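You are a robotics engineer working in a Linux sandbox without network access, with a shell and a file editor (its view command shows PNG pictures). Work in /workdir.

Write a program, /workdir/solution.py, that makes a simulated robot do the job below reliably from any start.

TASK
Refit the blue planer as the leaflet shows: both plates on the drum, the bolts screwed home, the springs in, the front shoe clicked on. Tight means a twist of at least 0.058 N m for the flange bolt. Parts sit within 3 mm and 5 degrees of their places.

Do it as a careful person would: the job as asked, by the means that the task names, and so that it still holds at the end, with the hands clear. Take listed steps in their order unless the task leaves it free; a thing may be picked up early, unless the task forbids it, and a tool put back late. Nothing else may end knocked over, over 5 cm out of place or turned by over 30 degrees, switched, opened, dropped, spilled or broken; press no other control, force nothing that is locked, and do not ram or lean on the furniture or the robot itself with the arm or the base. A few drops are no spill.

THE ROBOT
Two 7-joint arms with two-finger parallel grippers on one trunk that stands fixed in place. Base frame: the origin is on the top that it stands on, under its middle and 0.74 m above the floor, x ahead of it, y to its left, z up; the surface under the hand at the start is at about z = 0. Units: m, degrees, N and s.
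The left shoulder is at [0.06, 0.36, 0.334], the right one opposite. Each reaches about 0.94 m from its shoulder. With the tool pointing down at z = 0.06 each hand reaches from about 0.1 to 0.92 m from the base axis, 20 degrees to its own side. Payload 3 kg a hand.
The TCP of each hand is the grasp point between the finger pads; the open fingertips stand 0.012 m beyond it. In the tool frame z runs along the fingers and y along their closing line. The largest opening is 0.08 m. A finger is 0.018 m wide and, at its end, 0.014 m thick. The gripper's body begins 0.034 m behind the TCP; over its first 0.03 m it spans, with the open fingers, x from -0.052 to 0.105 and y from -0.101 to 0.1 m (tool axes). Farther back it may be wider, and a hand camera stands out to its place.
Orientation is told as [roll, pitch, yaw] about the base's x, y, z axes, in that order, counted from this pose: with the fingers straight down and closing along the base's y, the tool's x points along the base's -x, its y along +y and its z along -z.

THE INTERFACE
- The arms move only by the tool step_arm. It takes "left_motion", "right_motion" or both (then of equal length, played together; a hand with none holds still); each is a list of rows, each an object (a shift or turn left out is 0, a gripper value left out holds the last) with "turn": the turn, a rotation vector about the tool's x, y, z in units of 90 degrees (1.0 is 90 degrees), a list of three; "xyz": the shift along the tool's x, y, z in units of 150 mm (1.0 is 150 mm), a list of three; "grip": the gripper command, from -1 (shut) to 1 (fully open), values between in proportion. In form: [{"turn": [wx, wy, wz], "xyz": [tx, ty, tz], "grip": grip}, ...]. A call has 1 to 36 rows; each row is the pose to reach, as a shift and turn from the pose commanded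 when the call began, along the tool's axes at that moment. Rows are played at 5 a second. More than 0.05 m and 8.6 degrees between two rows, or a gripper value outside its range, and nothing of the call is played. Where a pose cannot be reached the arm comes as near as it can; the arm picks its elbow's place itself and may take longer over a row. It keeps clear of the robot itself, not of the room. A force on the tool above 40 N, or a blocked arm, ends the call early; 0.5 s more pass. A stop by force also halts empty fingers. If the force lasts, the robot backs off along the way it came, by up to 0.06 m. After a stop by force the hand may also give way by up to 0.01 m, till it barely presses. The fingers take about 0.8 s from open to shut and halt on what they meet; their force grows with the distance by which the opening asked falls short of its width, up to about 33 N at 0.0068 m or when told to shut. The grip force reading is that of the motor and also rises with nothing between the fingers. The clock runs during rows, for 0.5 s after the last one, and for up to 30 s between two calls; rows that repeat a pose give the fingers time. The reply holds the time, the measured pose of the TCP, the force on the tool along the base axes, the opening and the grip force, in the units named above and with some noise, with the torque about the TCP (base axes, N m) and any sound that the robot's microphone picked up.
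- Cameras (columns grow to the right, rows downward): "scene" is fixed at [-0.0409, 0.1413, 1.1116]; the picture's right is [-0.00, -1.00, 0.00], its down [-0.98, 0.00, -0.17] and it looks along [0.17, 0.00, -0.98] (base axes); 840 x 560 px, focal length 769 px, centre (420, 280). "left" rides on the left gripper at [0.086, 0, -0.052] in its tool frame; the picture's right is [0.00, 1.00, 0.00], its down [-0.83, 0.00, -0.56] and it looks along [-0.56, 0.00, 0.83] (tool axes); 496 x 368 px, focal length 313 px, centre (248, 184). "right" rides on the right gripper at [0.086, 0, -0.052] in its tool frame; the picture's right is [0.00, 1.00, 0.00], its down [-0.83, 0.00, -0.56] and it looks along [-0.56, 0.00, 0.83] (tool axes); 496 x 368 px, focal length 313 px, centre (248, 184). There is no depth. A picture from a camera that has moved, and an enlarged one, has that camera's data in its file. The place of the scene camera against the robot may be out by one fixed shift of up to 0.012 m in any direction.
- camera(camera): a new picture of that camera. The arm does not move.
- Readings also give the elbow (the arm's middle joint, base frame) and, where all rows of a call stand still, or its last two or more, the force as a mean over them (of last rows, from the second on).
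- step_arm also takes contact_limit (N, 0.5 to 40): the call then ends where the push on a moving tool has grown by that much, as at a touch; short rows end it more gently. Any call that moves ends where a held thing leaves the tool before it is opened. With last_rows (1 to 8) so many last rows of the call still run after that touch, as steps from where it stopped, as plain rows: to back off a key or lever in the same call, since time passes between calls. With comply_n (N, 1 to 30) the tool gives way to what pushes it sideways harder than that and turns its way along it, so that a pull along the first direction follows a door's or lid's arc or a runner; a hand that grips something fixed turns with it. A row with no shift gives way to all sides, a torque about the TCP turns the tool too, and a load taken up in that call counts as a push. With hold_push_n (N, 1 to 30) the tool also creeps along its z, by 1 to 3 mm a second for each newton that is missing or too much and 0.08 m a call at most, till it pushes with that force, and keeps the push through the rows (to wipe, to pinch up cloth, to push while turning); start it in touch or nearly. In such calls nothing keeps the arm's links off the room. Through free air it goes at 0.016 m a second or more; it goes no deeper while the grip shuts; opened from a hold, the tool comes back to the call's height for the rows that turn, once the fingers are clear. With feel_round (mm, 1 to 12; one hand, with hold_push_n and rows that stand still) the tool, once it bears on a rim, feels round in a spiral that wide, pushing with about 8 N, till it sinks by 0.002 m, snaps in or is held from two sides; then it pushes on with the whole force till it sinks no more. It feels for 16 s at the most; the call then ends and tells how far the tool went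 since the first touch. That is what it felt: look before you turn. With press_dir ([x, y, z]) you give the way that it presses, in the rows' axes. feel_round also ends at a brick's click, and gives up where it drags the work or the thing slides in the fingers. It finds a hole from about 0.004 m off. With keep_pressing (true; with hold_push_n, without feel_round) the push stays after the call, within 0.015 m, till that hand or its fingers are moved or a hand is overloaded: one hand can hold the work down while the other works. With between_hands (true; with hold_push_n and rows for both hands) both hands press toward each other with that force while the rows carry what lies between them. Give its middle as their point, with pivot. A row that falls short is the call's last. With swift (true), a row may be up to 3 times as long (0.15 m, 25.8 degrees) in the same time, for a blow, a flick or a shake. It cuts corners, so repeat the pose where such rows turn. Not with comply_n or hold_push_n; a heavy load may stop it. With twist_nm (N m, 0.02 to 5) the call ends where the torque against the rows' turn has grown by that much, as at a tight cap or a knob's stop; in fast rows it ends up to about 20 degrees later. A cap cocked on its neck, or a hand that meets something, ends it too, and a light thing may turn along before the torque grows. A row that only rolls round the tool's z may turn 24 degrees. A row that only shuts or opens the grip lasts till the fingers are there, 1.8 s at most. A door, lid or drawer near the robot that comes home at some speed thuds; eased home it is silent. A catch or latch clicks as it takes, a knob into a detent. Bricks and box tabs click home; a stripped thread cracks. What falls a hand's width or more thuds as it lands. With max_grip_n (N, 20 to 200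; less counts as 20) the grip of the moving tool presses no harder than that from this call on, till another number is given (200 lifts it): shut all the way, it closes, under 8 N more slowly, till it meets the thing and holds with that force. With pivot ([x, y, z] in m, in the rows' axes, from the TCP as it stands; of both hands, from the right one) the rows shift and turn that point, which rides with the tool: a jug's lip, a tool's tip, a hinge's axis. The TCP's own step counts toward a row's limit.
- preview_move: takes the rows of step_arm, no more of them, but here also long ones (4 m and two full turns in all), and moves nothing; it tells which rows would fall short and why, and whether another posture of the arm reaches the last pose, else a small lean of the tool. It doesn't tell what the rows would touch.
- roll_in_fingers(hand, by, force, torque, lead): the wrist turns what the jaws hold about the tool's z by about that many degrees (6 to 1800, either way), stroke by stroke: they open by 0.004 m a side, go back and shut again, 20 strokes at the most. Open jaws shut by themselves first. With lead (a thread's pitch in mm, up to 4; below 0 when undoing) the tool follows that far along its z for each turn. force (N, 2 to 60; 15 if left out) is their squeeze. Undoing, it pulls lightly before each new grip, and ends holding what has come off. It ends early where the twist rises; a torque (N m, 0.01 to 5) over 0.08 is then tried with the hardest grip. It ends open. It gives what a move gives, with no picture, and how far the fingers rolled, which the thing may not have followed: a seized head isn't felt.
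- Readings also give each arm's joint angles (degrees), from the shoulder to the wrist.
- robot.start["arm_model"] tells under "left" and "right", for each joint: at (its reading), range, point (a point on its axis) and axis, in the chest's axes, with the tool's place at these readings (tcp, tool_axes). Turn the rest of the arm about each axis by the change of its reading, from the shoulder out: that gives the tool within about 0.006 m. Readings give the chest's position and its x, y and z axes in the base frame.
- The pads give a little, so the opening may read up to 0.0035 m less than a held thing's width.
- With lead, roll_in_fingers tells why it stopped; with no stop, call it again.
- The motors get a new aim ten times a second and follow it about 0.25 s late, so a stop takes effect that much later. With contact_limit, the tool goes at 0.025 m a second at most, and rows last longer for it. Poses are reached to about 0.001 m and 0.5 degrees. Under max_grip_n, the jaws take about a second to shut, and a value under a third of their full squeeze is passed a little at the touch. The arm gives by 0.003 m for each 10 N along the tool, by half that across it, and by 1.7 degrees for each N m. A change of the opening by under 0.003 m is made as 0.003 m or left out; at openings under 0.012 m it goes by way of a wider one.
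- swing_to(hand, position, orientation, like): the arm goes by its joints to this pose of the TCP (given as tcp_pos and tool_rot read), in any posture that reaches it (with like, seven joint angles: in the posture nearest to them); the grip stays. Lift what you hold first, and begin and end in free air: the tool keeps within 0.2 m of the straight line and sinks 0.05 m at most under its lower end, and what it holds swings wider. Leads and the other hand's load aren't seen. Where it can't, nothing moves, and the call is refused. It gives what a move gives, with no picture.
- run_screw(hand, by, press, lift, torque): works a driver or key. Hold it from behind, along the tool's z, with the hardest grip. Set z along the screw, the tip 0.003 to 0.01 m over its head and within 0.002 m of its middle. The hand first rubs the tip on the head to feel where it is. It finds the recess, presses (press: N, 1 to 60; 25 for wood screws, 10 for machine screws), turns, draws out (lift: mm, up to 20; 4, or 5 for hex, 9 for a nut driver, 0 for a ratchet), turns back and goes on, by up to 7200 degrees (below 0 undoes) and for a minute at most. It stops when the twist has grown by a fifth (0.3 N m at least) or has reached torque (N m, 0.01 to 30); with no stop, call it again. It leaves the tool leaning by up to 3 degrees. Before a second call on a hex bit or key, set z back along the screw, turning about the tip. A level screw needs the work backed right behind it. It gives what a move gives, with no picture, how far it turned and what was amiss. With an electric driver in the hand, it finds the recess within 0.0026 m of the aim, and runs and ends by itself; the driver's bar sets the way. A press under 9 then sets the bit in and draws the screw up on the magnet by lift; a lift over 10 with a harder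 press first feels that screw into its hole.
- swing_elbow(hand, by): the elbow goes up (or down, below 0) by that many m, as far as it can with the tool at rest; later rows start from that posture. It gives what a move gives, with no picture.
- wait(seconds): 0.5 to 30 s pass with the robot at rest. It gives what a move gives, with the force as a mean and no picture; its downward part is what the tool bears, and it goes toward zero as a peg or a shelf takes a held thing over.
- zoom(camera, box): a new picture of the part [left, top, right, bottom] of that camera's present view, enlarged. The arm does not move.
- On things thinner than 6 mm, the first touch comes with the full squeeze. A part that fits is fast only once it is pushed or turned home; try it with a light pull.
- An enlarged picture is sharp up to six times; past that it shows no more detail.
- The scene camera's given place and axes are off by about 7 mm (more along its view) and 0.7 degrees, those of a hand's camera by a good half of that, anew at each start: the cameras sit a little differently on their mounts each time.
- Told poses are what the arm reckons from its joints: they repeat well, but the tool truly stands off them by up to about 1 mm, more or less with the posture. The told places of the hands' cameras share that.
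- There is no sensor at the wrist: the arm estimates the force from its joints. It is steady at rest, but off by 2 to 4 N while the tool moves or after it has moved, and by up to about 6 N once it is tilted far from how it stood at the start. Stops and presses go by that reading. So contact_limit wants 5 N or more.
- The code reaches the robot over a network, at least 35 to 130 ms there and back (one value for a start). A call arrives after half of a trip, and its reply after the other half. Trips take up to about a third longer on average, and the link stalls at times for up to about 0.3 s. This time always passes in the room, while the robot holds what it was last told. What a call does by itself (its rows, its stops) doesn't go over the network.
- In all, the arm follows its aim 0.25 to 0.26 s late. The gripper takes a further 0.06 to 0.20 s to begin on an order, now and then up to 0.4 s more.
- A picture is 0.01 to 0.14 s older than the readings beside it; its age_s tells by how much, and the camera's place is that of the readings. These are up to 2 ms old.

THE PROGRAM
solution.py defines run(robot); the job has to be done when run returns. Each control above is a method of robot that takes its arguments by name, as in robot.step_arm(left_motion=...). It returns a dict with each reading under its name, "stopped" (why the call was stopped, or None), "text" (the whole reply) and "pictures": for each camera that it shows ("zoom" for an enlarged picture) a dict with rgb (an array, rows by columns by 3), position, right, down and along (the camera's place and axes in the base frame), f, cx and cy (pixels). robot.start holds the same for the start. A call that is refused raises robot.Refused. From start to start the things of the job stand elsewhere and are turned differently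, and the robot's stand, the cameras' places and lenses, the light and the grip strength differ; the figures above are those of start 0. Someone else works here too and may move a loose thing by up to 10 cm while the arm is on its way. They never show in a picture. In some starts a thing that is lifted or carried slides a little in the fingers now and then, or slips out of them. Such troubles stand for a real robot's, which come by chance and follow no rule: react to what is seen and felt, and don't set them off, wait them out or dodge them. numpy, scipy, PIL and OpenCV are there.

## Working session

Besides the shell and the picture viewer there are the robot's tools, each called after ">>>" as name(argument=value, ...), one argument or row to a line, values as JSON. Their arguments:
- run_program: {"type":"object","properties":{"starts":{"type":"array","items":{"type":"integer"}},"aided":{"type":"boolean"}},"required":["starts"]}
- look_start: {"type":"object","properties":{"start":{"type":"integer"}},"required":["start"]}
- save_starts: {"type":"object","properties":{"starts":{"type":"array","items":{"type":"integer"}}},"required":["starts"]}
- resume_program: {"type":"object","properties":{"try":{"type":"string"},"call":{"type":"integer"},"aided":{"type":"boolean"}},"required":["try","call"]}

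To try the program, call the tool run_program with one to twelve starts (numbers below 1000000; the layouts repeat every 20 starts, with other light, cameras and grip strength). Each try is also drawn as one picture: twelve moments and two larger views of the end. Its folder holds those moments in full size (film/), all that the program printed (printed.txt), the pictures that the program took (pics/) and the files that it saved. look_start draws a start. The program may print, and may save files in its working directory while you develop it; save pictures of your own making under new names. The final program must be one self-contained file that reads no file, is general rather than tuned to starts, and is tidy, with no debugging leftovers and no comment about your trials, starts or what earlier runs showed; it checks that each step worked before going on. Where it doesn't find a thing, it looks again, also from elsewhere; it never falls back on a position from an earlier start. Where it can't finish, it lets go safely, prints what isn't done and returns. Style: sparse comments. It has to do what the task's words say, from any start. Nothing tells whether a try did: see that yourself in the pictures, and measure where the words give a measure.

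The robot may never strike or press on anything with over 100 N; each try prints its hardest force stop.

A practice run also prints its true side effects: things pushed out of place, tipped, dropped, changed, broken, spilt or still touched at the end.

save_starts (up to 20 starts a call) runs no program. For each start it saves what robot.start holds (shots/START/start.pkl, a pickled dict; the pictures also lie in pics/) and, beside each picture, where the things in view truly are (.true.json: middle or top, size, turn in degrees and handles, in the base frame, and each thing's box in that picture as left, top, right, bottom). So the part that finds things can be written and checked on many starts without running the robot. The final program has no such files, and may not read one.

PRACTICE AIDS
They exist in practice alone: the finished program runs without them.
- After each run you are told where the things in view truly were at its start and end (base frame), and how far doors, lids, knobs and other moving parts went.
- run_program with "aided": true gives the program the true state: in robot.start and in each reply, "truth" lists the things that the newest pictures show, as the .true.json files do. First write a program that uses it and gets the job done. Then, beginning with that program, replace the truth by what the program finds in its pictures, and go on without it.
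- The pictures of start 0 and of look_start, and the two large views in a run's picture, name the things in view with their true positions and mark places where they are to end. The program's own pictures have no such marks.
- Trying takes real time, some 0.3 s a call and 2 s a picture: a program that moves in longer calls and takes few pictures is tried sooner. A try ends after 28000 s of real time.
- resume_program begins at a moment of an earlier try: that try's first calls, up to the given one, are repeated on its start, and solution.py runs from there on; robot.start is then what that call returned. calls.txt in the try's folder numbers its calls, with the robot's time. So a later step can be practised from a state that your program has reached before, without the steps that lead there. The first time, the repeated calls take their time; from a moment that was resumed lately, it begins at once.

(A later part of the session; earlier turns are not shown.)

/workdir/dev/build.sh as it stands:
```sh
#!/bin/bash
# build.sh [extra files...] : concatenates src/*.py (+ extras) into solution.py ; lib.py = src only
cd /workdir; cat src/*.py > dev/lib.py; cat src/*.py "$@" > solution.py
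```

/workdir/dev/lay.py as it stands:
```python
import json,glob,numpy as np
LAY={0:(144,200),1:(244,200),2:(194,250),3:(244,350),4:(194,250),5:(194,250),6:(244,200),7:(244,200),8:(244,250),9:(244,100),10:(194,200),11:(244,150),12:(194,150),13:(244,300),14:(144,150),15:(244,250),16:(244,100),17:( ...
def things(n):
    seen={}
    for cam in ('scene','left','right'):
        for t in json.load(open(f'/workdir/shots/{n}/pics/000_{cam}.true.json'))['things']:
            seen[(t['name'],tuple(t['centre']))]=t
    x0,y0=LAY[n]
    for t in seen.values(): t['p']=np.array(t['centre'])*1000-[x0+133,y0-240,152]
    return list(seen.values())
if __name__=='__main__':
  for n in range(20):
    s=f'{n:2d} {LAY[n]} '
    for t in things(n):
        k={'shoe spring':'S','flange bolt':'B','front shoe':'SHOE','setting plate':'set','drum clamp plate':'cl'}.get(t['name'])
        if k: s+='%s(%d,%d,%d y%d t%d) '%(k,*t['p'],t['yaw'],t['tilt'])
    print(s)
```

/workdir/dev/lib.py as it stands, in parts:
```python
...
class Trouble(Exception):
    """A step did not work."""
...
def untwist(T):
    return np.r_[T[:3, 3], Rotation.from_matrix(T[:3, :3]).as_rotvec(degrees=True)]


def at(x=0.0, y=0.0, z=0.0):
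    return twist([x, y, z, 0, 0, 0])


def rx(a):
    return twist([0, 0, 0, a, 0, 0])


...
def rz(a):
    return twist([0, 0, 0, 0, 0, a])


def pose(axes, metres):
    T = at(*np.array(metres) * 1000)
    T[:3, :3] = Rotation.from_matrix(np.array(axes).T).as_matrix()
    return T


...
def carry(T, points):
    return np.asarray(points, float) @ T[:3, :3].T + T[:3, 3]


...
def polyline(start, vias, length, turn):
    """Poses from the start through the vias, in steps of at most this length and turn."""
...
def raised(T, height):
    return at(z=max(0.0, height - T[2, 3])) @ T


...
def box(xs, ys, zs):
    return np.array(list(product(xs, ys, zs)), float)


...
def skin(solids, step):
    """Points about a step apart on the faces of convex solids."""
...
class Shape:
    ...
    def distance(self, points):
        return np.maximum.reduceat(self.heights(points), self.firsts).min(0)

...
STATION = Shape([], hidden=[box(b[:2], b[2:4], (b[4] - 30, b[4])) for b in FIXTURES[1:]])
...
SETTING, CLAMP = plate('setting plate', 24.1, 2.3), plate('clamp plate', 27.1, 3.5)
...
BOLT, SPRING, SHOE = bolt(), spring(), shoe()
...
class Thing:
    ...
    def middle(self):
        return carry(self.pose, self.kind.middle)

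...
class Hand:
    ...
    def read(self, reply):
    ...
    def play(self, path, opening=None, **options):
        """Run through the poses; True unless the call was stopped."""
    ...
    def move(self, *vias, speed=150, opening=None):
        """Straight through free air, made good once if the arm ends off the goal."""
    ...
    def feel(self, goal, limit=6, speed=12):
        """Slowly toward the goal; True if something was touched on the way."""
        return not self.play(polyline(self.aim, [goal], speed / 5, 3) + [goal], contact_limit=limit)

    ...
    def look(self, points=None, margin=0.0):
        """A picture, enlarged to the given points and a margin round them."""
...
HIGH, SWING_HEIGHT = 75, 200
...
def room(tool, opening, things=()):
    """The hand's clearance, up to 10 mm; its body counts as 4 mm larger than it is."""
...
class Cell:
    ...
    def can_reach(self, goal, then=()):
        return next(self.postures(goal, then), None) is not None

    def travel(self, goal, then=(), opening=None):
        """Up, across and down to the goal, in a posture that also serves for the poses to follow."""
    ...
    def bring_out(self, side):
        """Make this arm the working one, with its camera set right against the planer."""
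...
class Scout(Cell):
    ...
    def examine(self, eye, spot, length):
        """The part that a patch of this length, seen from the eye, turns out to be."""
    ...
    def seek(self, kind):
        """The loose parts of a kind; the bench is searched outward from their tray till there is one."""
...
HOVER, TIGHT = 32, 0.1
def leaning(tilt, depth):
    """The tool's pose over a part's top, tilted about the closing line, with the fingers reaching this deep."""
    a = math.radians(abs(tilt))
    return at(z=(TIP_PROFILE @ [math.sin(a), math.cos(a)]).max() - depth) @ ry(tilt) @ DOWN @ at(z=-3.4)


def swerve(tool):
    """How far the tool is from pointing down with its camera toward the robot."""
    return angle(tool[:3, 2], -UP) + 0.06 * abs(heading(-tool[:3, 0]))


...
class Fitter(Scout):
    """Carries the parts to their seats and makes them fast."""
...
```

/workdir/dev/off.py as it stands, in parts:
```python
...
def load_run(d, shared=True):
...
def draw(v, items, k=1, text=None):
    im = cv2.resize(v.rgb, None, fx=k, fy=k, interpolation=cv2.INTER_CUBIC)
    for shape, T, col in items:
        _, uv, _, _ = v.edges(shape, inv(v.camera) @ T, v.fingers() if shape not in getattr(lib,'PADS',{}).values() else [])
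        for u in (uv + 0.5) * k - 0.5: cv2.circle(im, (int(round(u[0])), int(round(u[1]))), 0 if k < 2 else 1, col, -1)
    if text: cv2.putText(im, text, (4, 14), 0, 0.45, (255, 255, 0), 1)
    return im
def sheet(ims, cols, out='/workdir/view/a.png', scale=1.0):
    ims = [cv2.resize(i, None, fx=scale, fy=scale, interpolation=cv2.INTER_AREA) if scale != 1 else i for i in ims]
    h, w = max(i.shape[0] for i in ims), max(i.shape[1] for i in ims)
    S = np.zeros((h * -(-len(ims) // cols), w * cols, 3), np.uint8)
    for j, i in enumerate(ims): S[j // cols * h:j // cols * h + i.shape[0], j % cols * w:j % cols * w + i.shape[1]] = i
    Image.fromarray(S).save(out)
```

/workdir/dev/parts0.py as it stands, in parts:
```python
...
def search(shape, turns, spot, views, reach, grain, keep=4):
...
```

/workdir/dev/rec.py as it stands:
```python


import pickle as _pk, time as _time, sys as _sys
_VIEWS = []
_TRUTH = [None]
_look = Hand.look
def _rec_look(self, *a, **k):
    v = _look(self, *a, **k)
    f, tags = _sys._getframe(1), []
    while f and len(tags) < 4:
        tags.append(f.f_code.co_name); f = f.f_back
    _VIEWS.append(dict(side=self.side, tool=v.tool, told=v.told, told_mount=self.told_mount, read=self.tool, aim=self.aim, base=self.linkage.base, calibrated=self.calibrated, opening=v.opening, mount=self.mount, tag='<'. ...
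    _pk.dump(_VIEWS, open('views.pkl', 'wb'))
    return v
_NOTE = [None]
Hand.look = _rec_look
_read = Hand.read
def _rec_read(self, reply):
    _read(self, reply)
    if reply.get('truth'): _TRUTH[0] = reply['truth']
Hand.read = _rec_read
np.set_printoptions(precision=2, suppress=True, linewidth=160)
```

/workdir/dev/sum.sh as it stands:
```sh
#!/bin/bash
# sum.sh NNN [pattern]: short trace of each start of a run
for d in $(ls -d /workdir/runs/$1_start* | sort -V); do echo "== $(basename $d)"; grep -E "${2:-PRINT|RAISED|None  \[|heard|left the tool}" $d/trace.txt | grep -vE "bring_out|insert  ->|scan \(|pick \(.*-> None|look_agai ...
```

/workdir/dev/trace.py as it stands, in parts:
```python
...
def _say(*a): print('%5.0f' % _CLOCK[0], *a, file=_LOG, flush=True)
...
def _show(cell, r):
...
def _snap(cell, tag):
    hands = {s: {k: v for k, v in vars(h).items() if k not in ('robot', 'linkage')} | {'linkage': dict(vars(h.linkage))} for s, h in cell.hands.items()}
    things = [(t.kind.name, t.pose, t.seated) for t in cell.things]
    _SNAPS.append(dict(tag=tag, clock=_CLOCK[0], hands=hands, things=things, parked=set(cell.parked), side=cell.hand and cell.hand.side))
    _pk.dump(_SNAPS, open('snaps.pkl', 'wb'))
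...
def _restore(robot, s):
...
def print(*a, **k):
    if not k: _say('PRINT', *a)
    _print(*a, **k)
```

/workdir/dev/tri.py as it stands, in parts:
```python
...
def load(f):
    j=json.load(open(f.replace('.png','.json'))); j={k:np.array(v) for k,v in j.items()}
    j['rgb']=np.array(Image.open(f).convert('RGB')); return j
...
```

View /workdir/runs/035_start14/film.png

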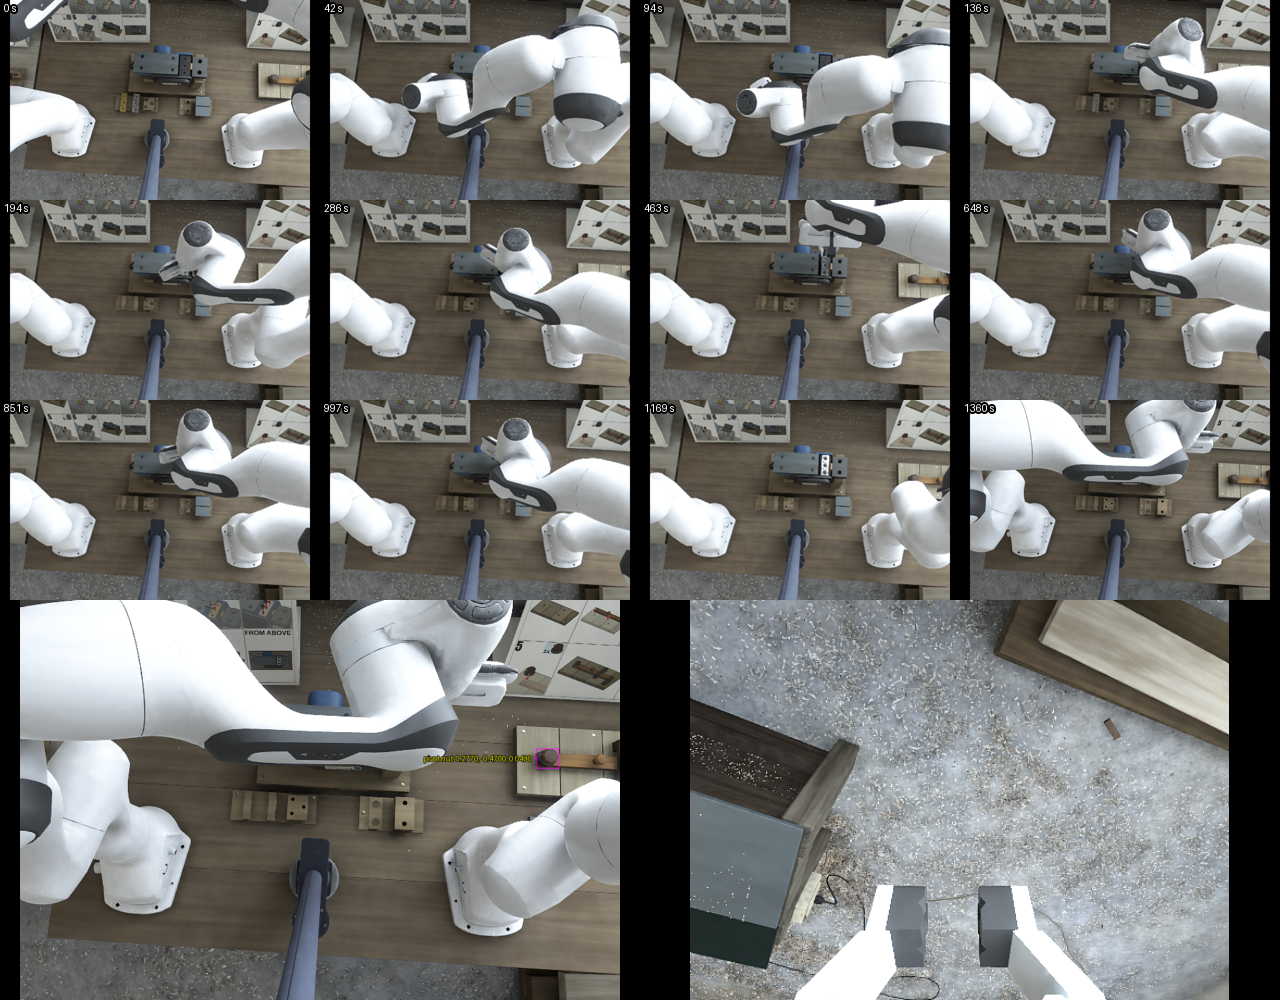

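```bash
cd /workdir
cat > dev/x3.py <<'E'
def run(robot):
    f = Fitter(robot)
    f.bring_out('left')
    f.seek(SHOE)
    f.seek(SPRING)
    for t in f.things: _say(_show(f, t), untwist(t.pose))
    f.hand.move(raised(f.hand.aim, HIGH))
    f.hand.read(robot.wait(seconds=0.5)); _snap(f, 'scouted')
E
dev/build.sh dev/rec.py dev/trace.py dev/x3.py
```

```text
(no output)
```

>>> run_program(
  starts=[0,5,12,16,18,7,8,6],
  aided=true,
)

```text
start 0: the program ran to its end; ended at 79 s after 55 calls; force stops 0; side effects: none; picture: runs/036_start0/film.png
truly, at the start (base frame, m): setting plate middle [0.144, 0.2, 0.021], turned -90.0 degrees; drum clamp plate middle [0.144, 0.148, 0.022], turned -90.0 degrees; shoe spring middle [0.147, -0.101, 0.014], turned -87.0 degrees; shoe spring middle [0.163, -0.071, 0.014], turned -90.0 degrees; flange bolt middle [0.091, 0.134, 0.007], turned -62.0 degrees; flange bolt middle [0.161, 0.105, 0.022], turned -90.0 degrees; flange bolt middle [0.146, 0.081, 0.022], turned -90.0 degrees; front shoe middle [0.14, -0.2, 0.014], turned -84.0 degrees; planer leaflet middle [0.477, 0.329, 0.133], turned -83.0 degrees
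truly, at the end (base frame, m): setting plate middle [0.144, 0.2, 0.021], turned -90.0 degrees; drum clamp plate middle [0.144, 0.148, 0.022], turned -90.0 degrees; shoe spring middle [0.147, -0.101, 0.014], turned -87.0 degrees; shoe spring middle [0.163, -0.071, 0.014], turned -90.0 degrees; flange bolt middle [0.091, 0.134, 0.007], turned -62.0 degrees; flange bolt middle [0.161, 0.105, 0.022], turned -90.0 degrees; flange bolt middle [0.146, 0.081, 0.022], turned -90.0 degrees; front shoe middle [0.14, -0.2, 0.014], turned -84.0 degrees; pivot nut middle [0.277, -0.42, 0.049], turned -90.0 degrees

start 5: the program ran to its end; ended at 77 s after 43 calls; force stops 0; side effects: none; picture: runs/036_start5/film.png
truly, at the start (base frame, m): setting plate middle [0.194, 0.25, 0.021], turned -90.0 degrees; drum clamp plate middle [0.194, 0.198, 0.022], turned -90.0 degrees; shoe spring middle [0.175, -0.021, 0.014], turned -90.0 degrees; shoe spring middle [0.214, -0.022, 0.014], turned -108.0 degrees; flange bolt middle [0.181, 0.155, 0.022], turned -90.0 degrees; flange bolt middle [0.211, 0.155, 0.022], turned -90.0 degrees; flange bolt middle [0.196, 0.131, 0.022], turned -90.0 degrees; front shoe middle [0.18, -0.119, 0.018], turned -105.0 degrees; planer leaflet middle [0.521, 0.305, 0.133], turned -87.0 degrees
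truly, at the end (base frame, m): setting plate middle [0.194, 0.25, 0.021], turned -90.0 degrees; drum clamp plate middle [0.194, 0.198, 0.022], turned -90.0 degrees; shoe spring middle [0.175, -0.021, 0.014], turned -90.0 degrees; shoe spring middle [0.214, -0.022, 0.014], turned -108.0 degrees; flange bolt middle [0.181, 0.155, 0.022], turned -90.0 degrees; flange bolt middle [0.211, 0.155, 0.022], turned -90.0 degrees; flange bolt middle [0.196, 0.131, 0.022], turned -90.0 degrees; front shoe middle [0.18, -0.119, 0.018], turned -105.0 degrees; pivot nut middle [0.327, -0.37, 0.049], turned -90.0 degrees

start 12: the program ran to its end; ended at 91 s after 59 calls; force stops 0; side effects: none; picture: runs/036_start12/film.png
truly, at the start (base frame, m): setting plate middle [0.194, 0.15, 0.021], turned -90.0 degrees; drum clamp plate middle [0.194, 0.098, 0.022], turned -90.0 degrees; shoe spring middle [0.17, -0.142, 0.014], turned -103.0 degrees; shoe spring middle [0.221, -0.145, 0.014], turned -84.0 degrees; flange bolt middle [0.181, 0.055, 0.022], turned -90.0 degrees; flange bolt middle [0.211, 0.055, 0.022], turned -90.0 degrees; flange bolt middle [0.196, 0.031, 0.022], turned -90.0 degrees; front shoe middle [0.193, -0.237, 0.018], turned -168.0 degrees; planer leaflet middle [0.549, 0.291, 0.133], turned -81.0 degrees
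truly, at the end (base frame, m): setting plate middle [0.194, 0.15, 0.021], turned -90.0 degrees; drum clamp plate middle [0.194, 0.098, 0.022], turned -90.0 degrees; shoe spring middle [0.17, -0.142, 0.014], turned -103.0 degrees; shoe spring middle [0.221, -0.145, 0.014], turned -84.0 degrees; flange bolt middle [0.181, 0.055, 0.022], turned -90.0 degrees; flange bolt middle [0.211, 0.055, 0.022], turned -90.0 degrees; flange bolt middle [0.196, 0.031, 0.022], turned -90.0 degrees; front shoe middle [0.193, -0.237, 0.018], turned -168.0 degrees; pivot nut middle [0.327, -0.47, 0.049], turned -90.0 degrees

start 16: the program ran to its end; ended at 78 s after 50 calls; force stops 0; side effects: none; picture: runs/036_start16/film.png
truly, at the start (base frame, m): setting plate middle [0.244, 0.1, 0.021], turned -90.0 degrees; drum clamp plate middle [0.244, 0.048, 0.022], turned -90.0 degrees; shoe spring middle [0.223, -0.196, 0.014], turned -80.0 degrees; shoe spring middle [0.263, -0.171, 0.014], turned -90.0 degrees; flange bolt middle [0.231, 0.005, 0.022], turned -90.0 degrees; flange bolt middle [0.261, 0.005, 0.022], turned -90.0 degrees; flange bolt middle [0.246, -0.019, 0.022], turned -90.0 degrees; front shoe middle [0.241, -0.286, 0.018], turned 133.0 degrees; planer leaflet middle [0.619, 0.196, 0.133], turned -94.0 degrees; pivot nut middle [0.377, -0.52, 0.049], turned -90.0 degrees
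truly, at the end (base frame, m): setting plate middle [0.244, 0.1, 0.021], turned -90.0 degrees; drum clamp plate middle [0.244, 0.048, 0.022], turned -90.0 degrees; shoe spring middle [0.223, -0.196, 0.014], turned -80.0 degrees; shoe spring middle [0.263, -0.171, 0.014], turned -90.0 degrees; flange bolt middle [0.231, 0.005, 0.022], turned -90.0 degrees; flange bolt middle [0.261, 0.005, 0.022], turned -90.0 degrees; flange bolt middle [0.246, -0.019, 0.022], turned -90.0 degrees; front shoe middle [0.241, -0.286, 0.018], turned 133.0 degrees; pivot nut middle [0.377, -0.52, 0.049], turned -90.0 degrees

start 18: the program ran to its end; ended at 76 s after 44 calls; force stops 0; side effects: none; picture: runs/036_start18/film.png
truly, at the start (base frame, m): setting plate middle [0.244, 0.3, 0.021], turned -90.0 degrees; drum clamp plate middle [0.244, 0.248, 0.022], turned -90.0 degrees; shoe spring middle [0.225, 0.029, 0.014], turned -90.0 degrees; shoe spring middle [0.244, -0.002, 0.014], turned -79.0 degrees; flange bolt middle [0.231, 0.205, 0.022], turned -90.0 degrees; flange bolt middle [0.261, 0.205, 0.022], turned -90.0 degrees; flange bolt middle [0.246, 0.181, 0.022], turned -90.0 degrees; front shoe middle [0.232, -0.082, 0.018], turned 96.0 degrees; planer leaflet middle [0.552, 0.444, 0.133], turned -76.0 degrees; door key middle [0.333, 0.766, 0.044], turned -90.0 degrees; door knob middle [0.333, 0.815, 0.045], turned -90.0 degrees
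truly, at the end (base frame, m): setting plate middle [0.244, 0.3, 0.021], turned -90.0 degrees; drum clamp plate middle [0.244, 0.248, 0.022], turned -90.0 degrees; shoe spring middle [0.225, 0.029, 0.014], turned -90.0 degrees; shoe spring middle [0.244, -0.002, 0.014], turned -79.0 degrees; flange bolt middle [0.231, 0.205, 0.022], turned -90.0 degrees; flange bolt middle [0.261, 0.205, 0.022], turned -90.0 degrees; flange bolt middle [0.246, 0.181, 0.022], turned -90.0 degrees; front shoe middle [0.232, -0.082, 0.018], turned 96.0 degrees; pivot nut middle [0.377, -0.32, 0.049], turned -90.0 degrees

start 7: the program ran to its end; ended at 74 s after 46 calls; force stops 0; side effects: none; picture: runs/036_start7/film.png
truly, at the start (base frame, m): setting plate middle [0.244, 0.2, 0.021], turned -90.0 degrees; drum clamp plate middle [0.244, 0.148, 0.022], turned -90.0 degrees; shoe spring middle [0.263, -0.071, 0.014], turned -90.0 degrees; flange bolt middle [0.231, 0.105, 0.022], turned -90.0 degrees; flange bolt middle [0.261, 0.105, 0.022], turned -90.0 degrees; flange bolt middle [0.239, 0.07, 0.022], turned -34.0 degrees; front shoe middle [0.239, -0.203, 0.014], turned -87.0 degrees; planer leaflet middle [0.547, 0.333, 0.133], turned -77.0 degrees
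truly, at the end (base frame, m): setting plate middle [0.244, 0.2, 0.021], turned -90.0 degrees; drum clamp plate middle [0.244, 0.148, 0.022], turned -90.0 degrees; shoe spring middle [0.25, -0.1, 0.014], turned -91.0 degrees; shoe spring middle [0.263, -0.071, 0.014], turned -90.0 degrees; flange bolt middle [0.231, 0.105, 0.022], turned -90.0 degrees; flange bolt middle [0.261, 0.105, 0.022], turned -90.0 degrees; flange bolt middle [0.239, 0.07, 0.022], turned -34.0 degrees; front shoe middle [0.239, -0.203, 0.014], turned -87.0 degrees; pivot nut middle [0.377, -0.42, 0.049], turned -90.0 degrees

start 8: the program ran to its end; ended at 79 s after 47 calls; force stops 0; side effects: none; picture: runs/036_start8/film.png
truly, at the start (base frame, m): setting plate middle [0.244, 0.25, 0.021], turned -90.0 degrees; drum clamp plate middle [0.244, 0.198, 0.022], turned -90.0 degrees; shoe spring middle [0.225, -0.021, 0.014], turned -90.0 degrees; shoe spring middle [0.262, -0.02, 0.014], turned -86.0 degrees; flange bolt middle [0.231, 0.155, 0.022], turned -90.0 degrees; flange bolt middle [0.261, 0.155, 0.022], turned -90.0 degrees; flange bolt middle [0.246, 0.131, 0.022], turned -90.0 degrees; front shoe middle [0.252, -0.143, 0.014], turned 99.0 degrees; planer leaflet middle [0.594, 0.379, 0.133], turned -91.0 degrees
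truly, at the end (base frame, m): setting plate middle [0.244, 0.25, 0.021], turned -90.0 degrees; drum clamp plate middle [0.244, 0.198, 0.022], turned -90.0 degrees; shoe spring middle [0.225, -0.021, 0.014], turned -90.0 degrees; shoe spring middle [0.262, -0.02, 0.014], turned -86.0 degrees; flange bolt middle [0.231, 0.155, 0.022], turned -90.0 degrees; flange bolt middle [0.261, 0.155, 0.022], turned -90.0 degrees; flange bolt middle [0.246, 0.131, 0.022], turned -90.0 degrees; front shoe middle [0.252, -0.143, 0.014], turned 99.0 degrees; pivot nut middle [0.377, -0.37, 0.049], turned -90.0 degrees

start 6: the program ran to its end; ended at 76 s after 46 calls; force stops 0; side effects: none; picture: runs/036_start6/film.png
truly, at the start (base frame, m): setting plate middle [0.244, 0.2, 0.021], turned -90.0 degrees; drum clamp plate middle [0.244, 0.148, 0.022], turned -90.0 degrees; shoe spring middle [0.25, -0.101, 0.014], turned -88.0 degrees; shoe spring middle [0.263, -0.071, 0.014], turned -90.0 degrees; flange bolt middle [0.231, 0.105, 0.022], turned -90.0 degrees; flange bolt middle [0.261, 0.105, 0.022], turned -90.0 degrees; flange bolt middle [0.246, 0.081, 0.022], turned -90.0 degrees; front shoe middle [0.251, -0.185, 0.02], turned -179.0 degrees; planer leaflet middle [0.557, 0.299, 0.133], turned -73.0 degrees
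truly, at the end (base frame, m): setting plate middle [0.244, 0.2, 0.021], turned -90.0 degrees; drum clamp plate middle [0.244, 0.148, 0.022], turned -90.0 degrees; shoe spring middle [0.25, -0.101, 0.014], turned -88.0 degrees; shoe spring middle [0.263, -0.071, 0.014], turned -90.0 degrees; flange bolt middle [0.231, 0.105, 0.022], turned -90.0 degrees; flange bolt middle [0.261, 0.105, 0.022], turned -90.0 degrees; flange bolt middle [0.246, 0.081, 0.022], turned -90.0 degrees; front shoe middle [0.251, -0.185, 0.02], turned -179.0 degrees; pivot nut middle [0.377, -0.42, 0.049], turned -90.0 degrees
```

```bash
cd /workdir && dev/sum.sh 036 "examine|RAISED" 170; cat > dev/t.py <<'E'
from off import *
ims=[]
for n in (0,5,12,16,18,7,8,6):
    d=f'runs/036_start{n}'
    vs=load_run(d); S=pickle.load(open(d+'/snaps.pkl','rb'))[-1]
    kinds={k.name:k for k in (SETTING,CLAMP,BOLT,SPRING,SHOE)}
    v=[v for v in vs if 'view<scan' in v.tag][0]
    ims.append(draw(v,[(kinds[k].shape,T,(255,0,0)) for k,T,_ in S['things']],1,str(n)))
sheet(ims,3)
E
python3 dev/t.py
```

```text
== 036_start0
   40 examine  -> front shoe@[-136.9 -161.9 -138. ] yaw 6 tilt 41 err [-1.5  0.3  0. ] tilt 42 [0.31, 0.31, 1.68] [3s] 
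   53 examine  -> spring@[-130.   -63.1 -137.5] yaw 120 tilt 0 err [-1.   0.1  0.7] tilt 0 [1.23] [3s] 
   74 examine  -> spring@[-115.   -32.8 -137.5] yaw 180 tilt 0 err [-1.7  0.2  0.7] tilt 0 [2.16] [3s] 
== 036_start5
   41 examine  -> front shoe@[-147.3 -128.4 -134.2] yaw -15 tilt 51 err [-0.7  1.1  0. ] tilt 51 [0.35, 0.35, 1.69] [4s] 
   57 examine  -> spring@[-151.7  -31.6 -137.5] yaw 119 tilt 0 err [-0.3 -0.   0.7] tilt 0 [2.12] [2s] 
   72 examine  -> spring@[-112.5  -32.4 -137.5] yaw 61 tilt 0 err [-0.1  0.2  0.7] tilt 0 [2.31] [3s] 
== 036_start6
   42 examine  -> front shoe@[-126.4 -145.1 -132.7] yaw 91 tilt 8 err [ 0.9 -0.5 -0.4] tilt 8 [0.32, 0.27, 1.89] [3s] 
   58 examine  -> spring@[-114.5  -31.3 -137.5] yaw 59 tilt 0 err [ 0.5 -0.6  0.8] tilt 0 [2.26] [2s] 
   71 examine  -> spring@[-127.9  -61.3 -137.5] yaw 178 tilt 0 err [ 0.2 -0.7  0.8] tilt 0 [1.96] [3s] 
== 036_start7
   39 examine  -> front shoe@[-138.2 -163.2 -138.2] yaw 3 tilt 42 err [-1.2 -0.8 -0.1] tilt 42 [0.31, 0.31, 1.7] [4s] 
   54 examine  -> spring@[-127.   -60.1 -137.5] yaw 117 tilt 0 err [-0.9 -0.7  0.5] tilt 0 [1.95] [3s] 
   68 examine  -> spring@[-113.9  -31.3 -137.5] yaw 56 tilt 0 err [-0.8 -1.   0.5] tilt 0 [2.19] [2s] 
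== 036_start8
   42 examine  -> front shoe@[-125.  -152.6 -138.1] yaw 9 tilt 42 err [0.5 0.7 0.2] tilt 42 [0.4, 0.43, 1.81] [4s] 
   58 examine  -> spring@[-114.8  -30.3 -137.5] yaw -177 tilt 0 err [0.6 0.  0.7] tilt 0 [2.13] [2s] 
   73 examine  -> spring@[-151.9  -31.5 -137.5] yaw 117 tilt 0 err [ 0.5 -0.2  0.7] tilt 0 [2.14] [3s] 
== 036_start12
   41 examine  -> front shoe@[-134.4 -146.6 -134.2] yaw -74 tilt 42 err [-0.5 -0.5 -0.1] tilt 42 [0.26, 0.24, 1.68] [4s] 
   62 examine  -> spring@[-105.4  -55.  -137.5] yaw 118 tilt 0 err [ 0.4 -0.8  0.7] tilt 0 [2.28] [3s] 
   86 examine  -> spring@[-156.3  -51.8 -137.5] yaw 120 tilt 0 err [ 0.5 -0.7  0.7] tilt 0 [2.04] [3s] 
== 036_start16
   39 examine  -> front shoe@[-135.9 -145.8 -133.7] yaw 43 tilt 51 err [-0.3  0.9  0.2] tilt 51 [0.54, 0.51, 1.64] [4s] 
   54 examine  -> spring@[-153.5  -56.5 -137.5] yaw 1 tilt 0 err [0.1 0.3 0.4] tilt 0 [1.22] [3s] 
   73 examine  -> spring@[-113.8  -31.5 -137.5] yaw 59 tilt 0 err [-0.2  0.3  0.4] tilt 0 [2.3] [3s] 
== 036_start18
   42 examine  -> front shoe@[-144.6 -142.1 -133.9] yaw 6 tilt 51 err [-0.6  0.4 -0.1] tilt 51 [0.33, 0.27, 1.51] [4s] 
   58 examine  -> spring@[-152.   -32.3 -137.5] yaw 118 tilt 0 err [-0.8 -0.7  0.3] tilt 0 [2.1] [3s] 
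   71 examine  -> spring@[-132.5  -62.7 -137.5] yaw 117 tilt 0 err [-0.4 -0.2  0.3] tilt 0 [2.05] [2s] 
```

View /workdir/view/a.png

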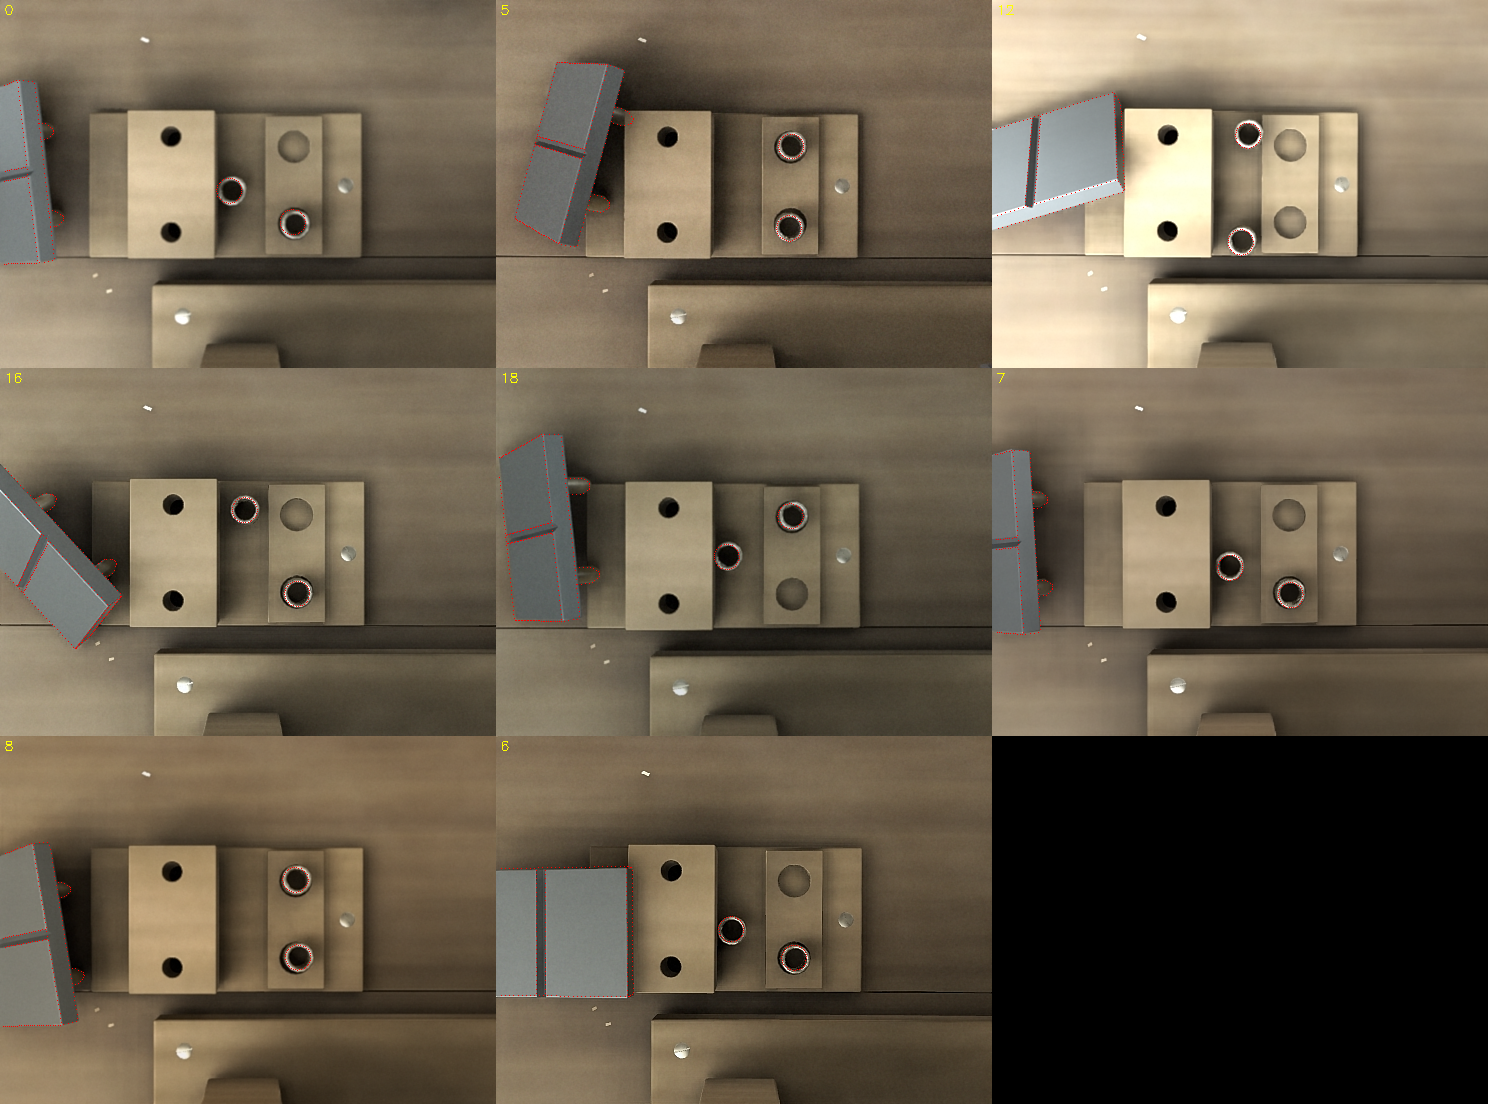

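```bash
cd /workdir && cat > dev/snap.py <<'E'
# snap.py RUNDIR : list snapshots;  snap.py RUNDIR:i RUNDIR:i ... : write dev/state.py for resume
import sys, pickle, base64
def load(d):
    S = pickle.load(open(d + '/snaps.pkl', 'rb'))
    calls = [l.split() for l in open(d + '/calls.txt')]
    for s in S: s['call'] = min((c for c in calls if c[3] == 'wait'), key=lambda c: abs(float(c[1]) - s['clock']))[0]
    return S
if ':' not in sys.argv[1]:
    for i, s in enumerate(load(sys.argv[1])): print(i, 'call', s['call'], s['tag'][:90])
else:
    out = []
    for a in sys.argv[1:]:
        d, i = a.split(':'); s = load(d)[int(i)]; out.append(s); print(d, 'call', s['call'], s['tag'][:60])
    open('/workdir/dev/state.py', 'w').write("""import base64 as _b64
_STATES = _pk.loads(_b64.b64decode(%r))
def _resumed(robot):
    return _restore(robot, min(_STATES, key=lambda s: abs(s['clock'] - robot.start['clock']) + sum(np.abs(h['q'] - robot.start[k + '_joint angles']).sum() for k, h in s['hands'].items())))
""" % base64.b64encode(pickle.dumps(out)))
E
python3 dev/snap.py $(for n in 0 5 12 16 18 7 8 6; do echo runs/036_start$n:-1; done)
cat > dev/t.py <<'E'
from off import *
for n in (0,5,12,16,18,7,8,6):
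    S=pickle.load(open(f'runs/036_start{n}/snaps.pkl','rb'))[-1]
    T=[T for k,T,_ in S['things'] if k=='front shoe'][0]
    s=np.sign(T[2,1]); th=np.degrees(np.arctan2(T[2,1],T[2,2]))
    U=T@at(z=-33)@rx(-th)@at(z=33)
    print(n,'th %.1f'%th,'tips',carry(T,[(-22,0,-33),(22,0,-33)]).round(1).tolist(),'up',U[:3,3].round(1),'ymax',carry(U,SHOE.shape.corners)[:,1].max().round(1),'clear',STATION.distance(carry(U,skin([box((-40.45, 40.45), (-29, 29), (-8.3, 0))],2))).min().round(1))
E
python3 dev/t.py
```

```text
runs/036_start0 call 55 scouted
runs/036_start5 call 43 scouted
runs/036_start12 call 59 scouted
runs/036_start16 call 50 scouted
runs/036_start18 call 44 scouted
runs/036_start7 call 46 scouted
runs/036_start8 call 47 scouted
runs/036_start6 call 46 scouted
0 th 41.3 tips [[-160.0, -153.5, -150.4], [-116.3, -148.6, -150.4]] up [-138.2 -151.1 -117.4] ymax -117.8 clear 9.0
5 th 51.2 tips [[-165.2, -110.4, -144.5], [-122.7, -121.7, -144.5]] up [-144.  -116.  -111.5] ymax -77.6 clear -0.3
12 th 41.5 tips [[-130.5, -121.4, -144.3], [-118.1, -163.3, -148.8]] up [-123.4 -145.5 -113.7] ymax -97.9 clear 0.5
16 th 51.0 tips [[-160.8, -151.5, -144.1], [-128.5, -121.5, -144.1]] up [-144.6 -136.4 -111.1] ymax -87.6 clear 0.0
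18 th 51.1 tips [[-167.8, -131.7, -144.3], [-124.1, -127.1, -144.2]] up [-146.  -129.4 -111.3] ymax -96.3 clear -0.1
7 th 41.7 tips [[-160.8, -153.5, -150.5], [-116.9, -151.0, -150.5]] up [-138.8 -152.2 -117.5] ymax -121.0 clear 12.2
8 th 41.7 tips [[-148.4, -145.2, -150.5], [-105.0, -138.3, -150.4]] up [-126.7 -141.8 -117.4] ymax -106.8 clear -0.6
6 th -0.3 tips [[-126.0, -164.7, -152.0], [-126.6, -121.1, -146.0]] up [-126.3 -147.4 -116.3] ymax -105.8 clear 0.2
```

```bash
cd /workdir && cat > dev/x4.py <<'E'
def again(f, thing):
    f.things.remove(thing)
    new = f.examine(thing.middle + [0, 0, 300], thing.middle, 2 * thing.kind.radius)
    if new: f.things.append(new)
    return new

def rock(f, shoe, shift):
    hand = f.hand
    T = shoe.pose @ rz(180 * (shoe.pose[2, 1] < 0))
    lean = math.degrees(math.atan2(T[2, 1], T[2, 2]))
    poses = [T @ at(z=-33) @ rx(-a) @ at(z=33) for a in np.linspace(-4, lean, 16)]
    level, corner = poses[-1], (0, 26, 0)
    for yaw, tilt in product((0, 180), (0, 10, -10, 20, -20)):
        hold = level @ rz(yaw) @ leaning(tilt, 0)
        path = [at(*carry(P, corner) - carry(level, corner)) @ hold for P in poses]
        if swerve(hold) < 30 and all(room(P, 24, [t for t in f.things if t is not shoe]) > 2 for P in path) and f.can_reach(at(z=HOVER) @ path[0], [path[0], path[-1], at(*shift) @ path[-1]]): break
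    else: raise Trouble('no rock')
    _say('rock', yaw, tilt, path[0][:3, 3], path[-1][:3, 3])
    f.travel(at(z=HOVER) @ path[0], [path[0], path[-1]], 23.4)
    hand.move(at(z=3) @ path[0], speed=40)
    hand.play(path + [path[-1]]); _say('rocked', hand.tool[:3, 3], hand.force)
    hand.look()
    hand.feel(at(z=-8) @ hand.aim, 6, 10); _say('felt', hand.tool[:3, 3], hand.force)
    hand.look()
    hand.play(polyline(hand.aim, [at(*shift) @ hand.aim], 1.5, 3), hold_push_n=6, press_dir=(-hand.aim[2, :3]).tolist()); _say('dragged', hand.tool[:3, 3], hand.force, hand.text[:300])
    hand.look()
    hand.move(at(z=6) @ hand.aim, speed=10)
    hand.move(at(z=HOVER) @ hand.aim, speed=50)

def drag(f, thing, shift):
    hand = f.hand
    top = thing.pose[:3, 3]
    for tilt in (0, -10, -20, -30):
        tool = at(*top + [4, 0, 0]) @ at(y=7.2 + 1.5) @ leaning(tilt, 0)
        path = [tool, at(*shift) @ tool]
        r = [room(P, 0, [t for t in f.things if t is not thing]) for P in path]
        _say(tilt, r)
        if min(r) > 0.3 and f.can_reach(at(z=HOVER) @ tool, path): break
    else: raise Trouble('no drag')
    f.travel(at(z=HOVER) @ tool, path, 0)
    hand.move(at(z=4) @ tool, speed=40)
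    hand.feel(at(z=-3) @ tool, 6, 10); _say('felt', hand.tool[:3, 3] - tool[:3, 3], hand.force)
    hand.look(thing.corners, 30)
    hand.play(polyline(hand.aim, [at(z=-1.5) @ hand.aim, at(*shift) @ at(z=-1.5) @ hand.aim], 2, 3)); _say('dragged', hand.tool[:3, 3] - tool[:3, 3], hand.force)
    hand.look(thing.corners + shift, 30)
    hand.move(at(z=HOVER) @ hand.aim, speed=30)

def run(robot):
    f = _resumed(robot)
    shoe = next(t for t in f.things if t.kind is SHOE)
    springs = [t for t in f.things if t.kind is SPRING and t.middle[1] < -50 and t.middle[0] > -145]
    for s in springs:
        try:
            shift = np.array([-158 - s.middle[0], 0, 0]) * (0.5 if len([t for t in f.things if t.middle[1] < -50]) > 2 else 1)
            drag(f, s, shift); s.pose = at(*shift) @ s.pose; again(f, s)
        except Trouble as e: print(e)
    shift = np.array([0, -25 - 22 * (shoe.tilt > 47), 0])
    rock(f, shoe, shift); shoe.pose = at(*shift) @ shoe.pose; again(f, shoe)
E
dev/build.sh dev/rec.py dev/trace.py dev/state.py dev/x4.py
```

```text
(no output)
```

>>> resume_program(
  try="036_start7",
  call=46,
  aided=true,
)

```text
start 7: the program ran to its end; ended at 131 s after 33 calls; force stops 0; side effects: none; picture: runs/037_start7/film.png
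truly, at the start (base frame, m): setting plate middle [0.244, 0.2, 0.021], turned -90.0 degrees; drum clamp plate middle [0.244, 0.148, 0.022], turned -90.0 degrees; shoe spring middle [0.263, -0.071, 0.014], turned -90.0 degrees; flange bolt middle [0.231, 0.105, 0.022], turned -90.0 degrees; flange bolt middle [0.261, 0.105, 0.022], turned -90.0 degrees; flange bolt middle [0.239, 0.07, 0.022], turned -34.0 degrees; front shoe middle [0.239, -0.203, 0.014], turned -87.0 degrees; planer leaflet middle [0.547, 0.333, 0.133], turned -77.0 degrees
truly, at the end (base frame, m): setting plate middle [0.244, 0.2, 0.021], turned -90.0 degrees; drum clamp plate middle [0.244, 0.148, 0.022], turned -90.0 degrees; front shoe middle [0.239, -0.216, 0.017], turned -87.0 degrees
```

>>> resume_program(
  try="036_start18",
  call=44,
  aided=true,
)

```text
start 18: the program ran to its end; ended at 136 s after 33 calls; force stops 0; side effects: none; picture: runs/038_start18/film.png
truly, at the start (base frame, m): setting plate middle [0.244, 0.3, 0.021], turned -90.0 degrees; drum clamp plate middle [0.244, 0.248, 0.022], turned -90.0 degrees; shoe spring middle [0.225, 0.029, 0.014], turned -90.0 degrees; shoe spring middle [0.244, -0.002, 0.014], turned -79.0 degrees; flange bolt middle [0.231, 0.205, 0.022], turned -90.0 degrees; flange bolt middle [0.261, 0.205, 0.022], turned -90.0 degrees; flange bolt middle [0.246, 0.181, 0.022], turned -90.0 degrees; front shoe middle [0.232, -0.082, 0.018], turned 96.0 degrees; planer leaflet middle [0.552, 0.444, 0.133], turned -76.0 degrees; door key middle [0.333, 0.766, 0.044], turned -90.0 degrees; door knob middle [0.333, 0.815, 0.045], turned -90.0 degrees
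truly, at the end (base frame, m): front shoe middle [0.231, -0.106, 0.014], turned 90.0 degrees; pivot nut middle [0.377, -0.32, 0.049], turned -90.0 degrees; split bar middle [0.242, -0.43, 0.02], turned -90.0 degrees; new bar middle [0.377, -0.44, 0.042], turned -90.0 degrees
```

```bash
cd /workdir && cut -c1-330 runs/037_start7/trace.txt runs/038_start18/trace.txt; cat > dev/pics.py <<'E'
# pics.py cols scale pattern RUNDIR... : sheet of the program's pictures whose tag matches
import sys, re
from off import *
ims=[]
for d in sys.argv[4:]:
    for v in load_run(d):
        if re.search(sys.argv[3], v.tag): ims.append(draw(v,[],1,d[5:]+' '+v.tag[:28]))
print(len(ims)); sheet(ims,int(sys.argv[1]),scale=float(sys.argv[2]))
E
python3 dev/pics.py 4 0.7 . runs/037_start7 runs/038_start18
```

```text
    0 0 [np.float32(1.977481), np.float64(3.037540004634991)]
   80    stop: stopped in row 5 (left hand): the force on the tool changed by as much as was asked; the c  at [-122.97  -51.93 -116.85] F [-1.9  0.9  2.4] o 0.0
   80 felt [ 0.03 -0.56  0.15] [-1.9  0.9  2.4]
   84 dragged [-29.5   -1.33   0.08] [1.2 0.6 4.6]
   96 examine  -> spring@[-152.5  -61.9 -137.5] yaw 59 tilt 0 err [-0.4 -0.5  0.5] tilt 0 [1.14] [6s] 
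   96 rock 0 0 [-137.04 -183.64  -96.84] [-138.83 -152.23 -105.49]
  113 rocked [-139.1  -151.87 -105.39] [-1.3 -1.   1.8]
  114    stop: stopped in row 3 (left hand): the force on the tool changed by as much as was asked; the c  at [-139.42 -152.4  -106.75] F [-1.2  0.3  2.1] o 23.0
  114 felt [-139.42 -152.4  -106.75] [-1.2  0.3  2.1]
  118 dragged [-138.83 -177.07 -106.9 ] [-1.5  4.1  8.6] clock: 118.4
left_tcp_pos: [0.2379, -0.2173, 0.0454]
left_tool_rot: [0.0, 0.0, 3.2]
left_ft_force: [-1.5, 4.1, 8.6]
left_torque: [0.29, -0.1, 0.09]
left_opening: 0.0234
left_grip_force: 1.2
left_joint angles: [70.5, 35.7, 2.3, 114.1, -2.7, 30.3, 77.9]
left_elbow: [0.1409, 0.122, 0.5421]
right_tcp_po
  131 examine  -> front shoe@[-138.3 -176.3 -135.6] yaw 3 tilt 0 err [-1.2 -1.  -0.6] tilt 0 [0.46, 0.45, 1.87] [4s] 
    0 0 [np.float64(0.3729040075505168), np.float64(0.3729040075505168)]
   82    stop: stopped in row 4 (left hand): the force on the tool changed by as much as was asked; the c  at [-127.74  -54.21 -117.1 ] F [0.1 0.5 0.6] o 0.0
   82 felt [ 0.75 -0.18 -0.1 ] [0.1 0.5 0.6]
   86 dragged [-23.81   0.23  -0.26] [2.2 3.1 3.6]
   98 examine  -> spring@[-152.9  -62.6 -137.5] yaw -177 tilt 0 err [-0.8 -0.1  0.3] tilt 0 [1.21] [5s] 
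   98 rock 0 0 [-141.97 -167.36  -92.06] [-145.99 -129.38  -99.26]
  115 rocked [-145.36 -128.95  -98.32] [-2.4  3.4  2.8]
  116    stop: stopped in row 3 (left hand): the force on the tool changed by as much as was asked; the c  at [-145.63 -129.25  -98.49] F [-0.2  1.7  0.5] o 23.1
  116 felt [-145.63 -129.25  -98.49] [-0.2  1.7  0.5]
  123 dragged [-144.52 -175.83  -94.85] [-0.5  5.2  5. ] clock: 123.4
left_tcp_pos: [0.2322, -0.1157, 0.0573]
left_tool_rot: [0.3, -0.1, 5.7]
left_ft_force: [-0.5, 5.2, 5.0]
left_torque: [0.28, 0.13, 0.22]
left_opening: 0.0235
left_grip_force: 2.2
left_joint angles: [62.6, 23.5, 6.6, 135.0, -7.4, 22.0, 81.2]
left_elbow: [0.144, 0.1771, 0.591]
right_tcp_po
  136 examine  -> None [0.34, 0.34, 0.77] [5s] 
18
```

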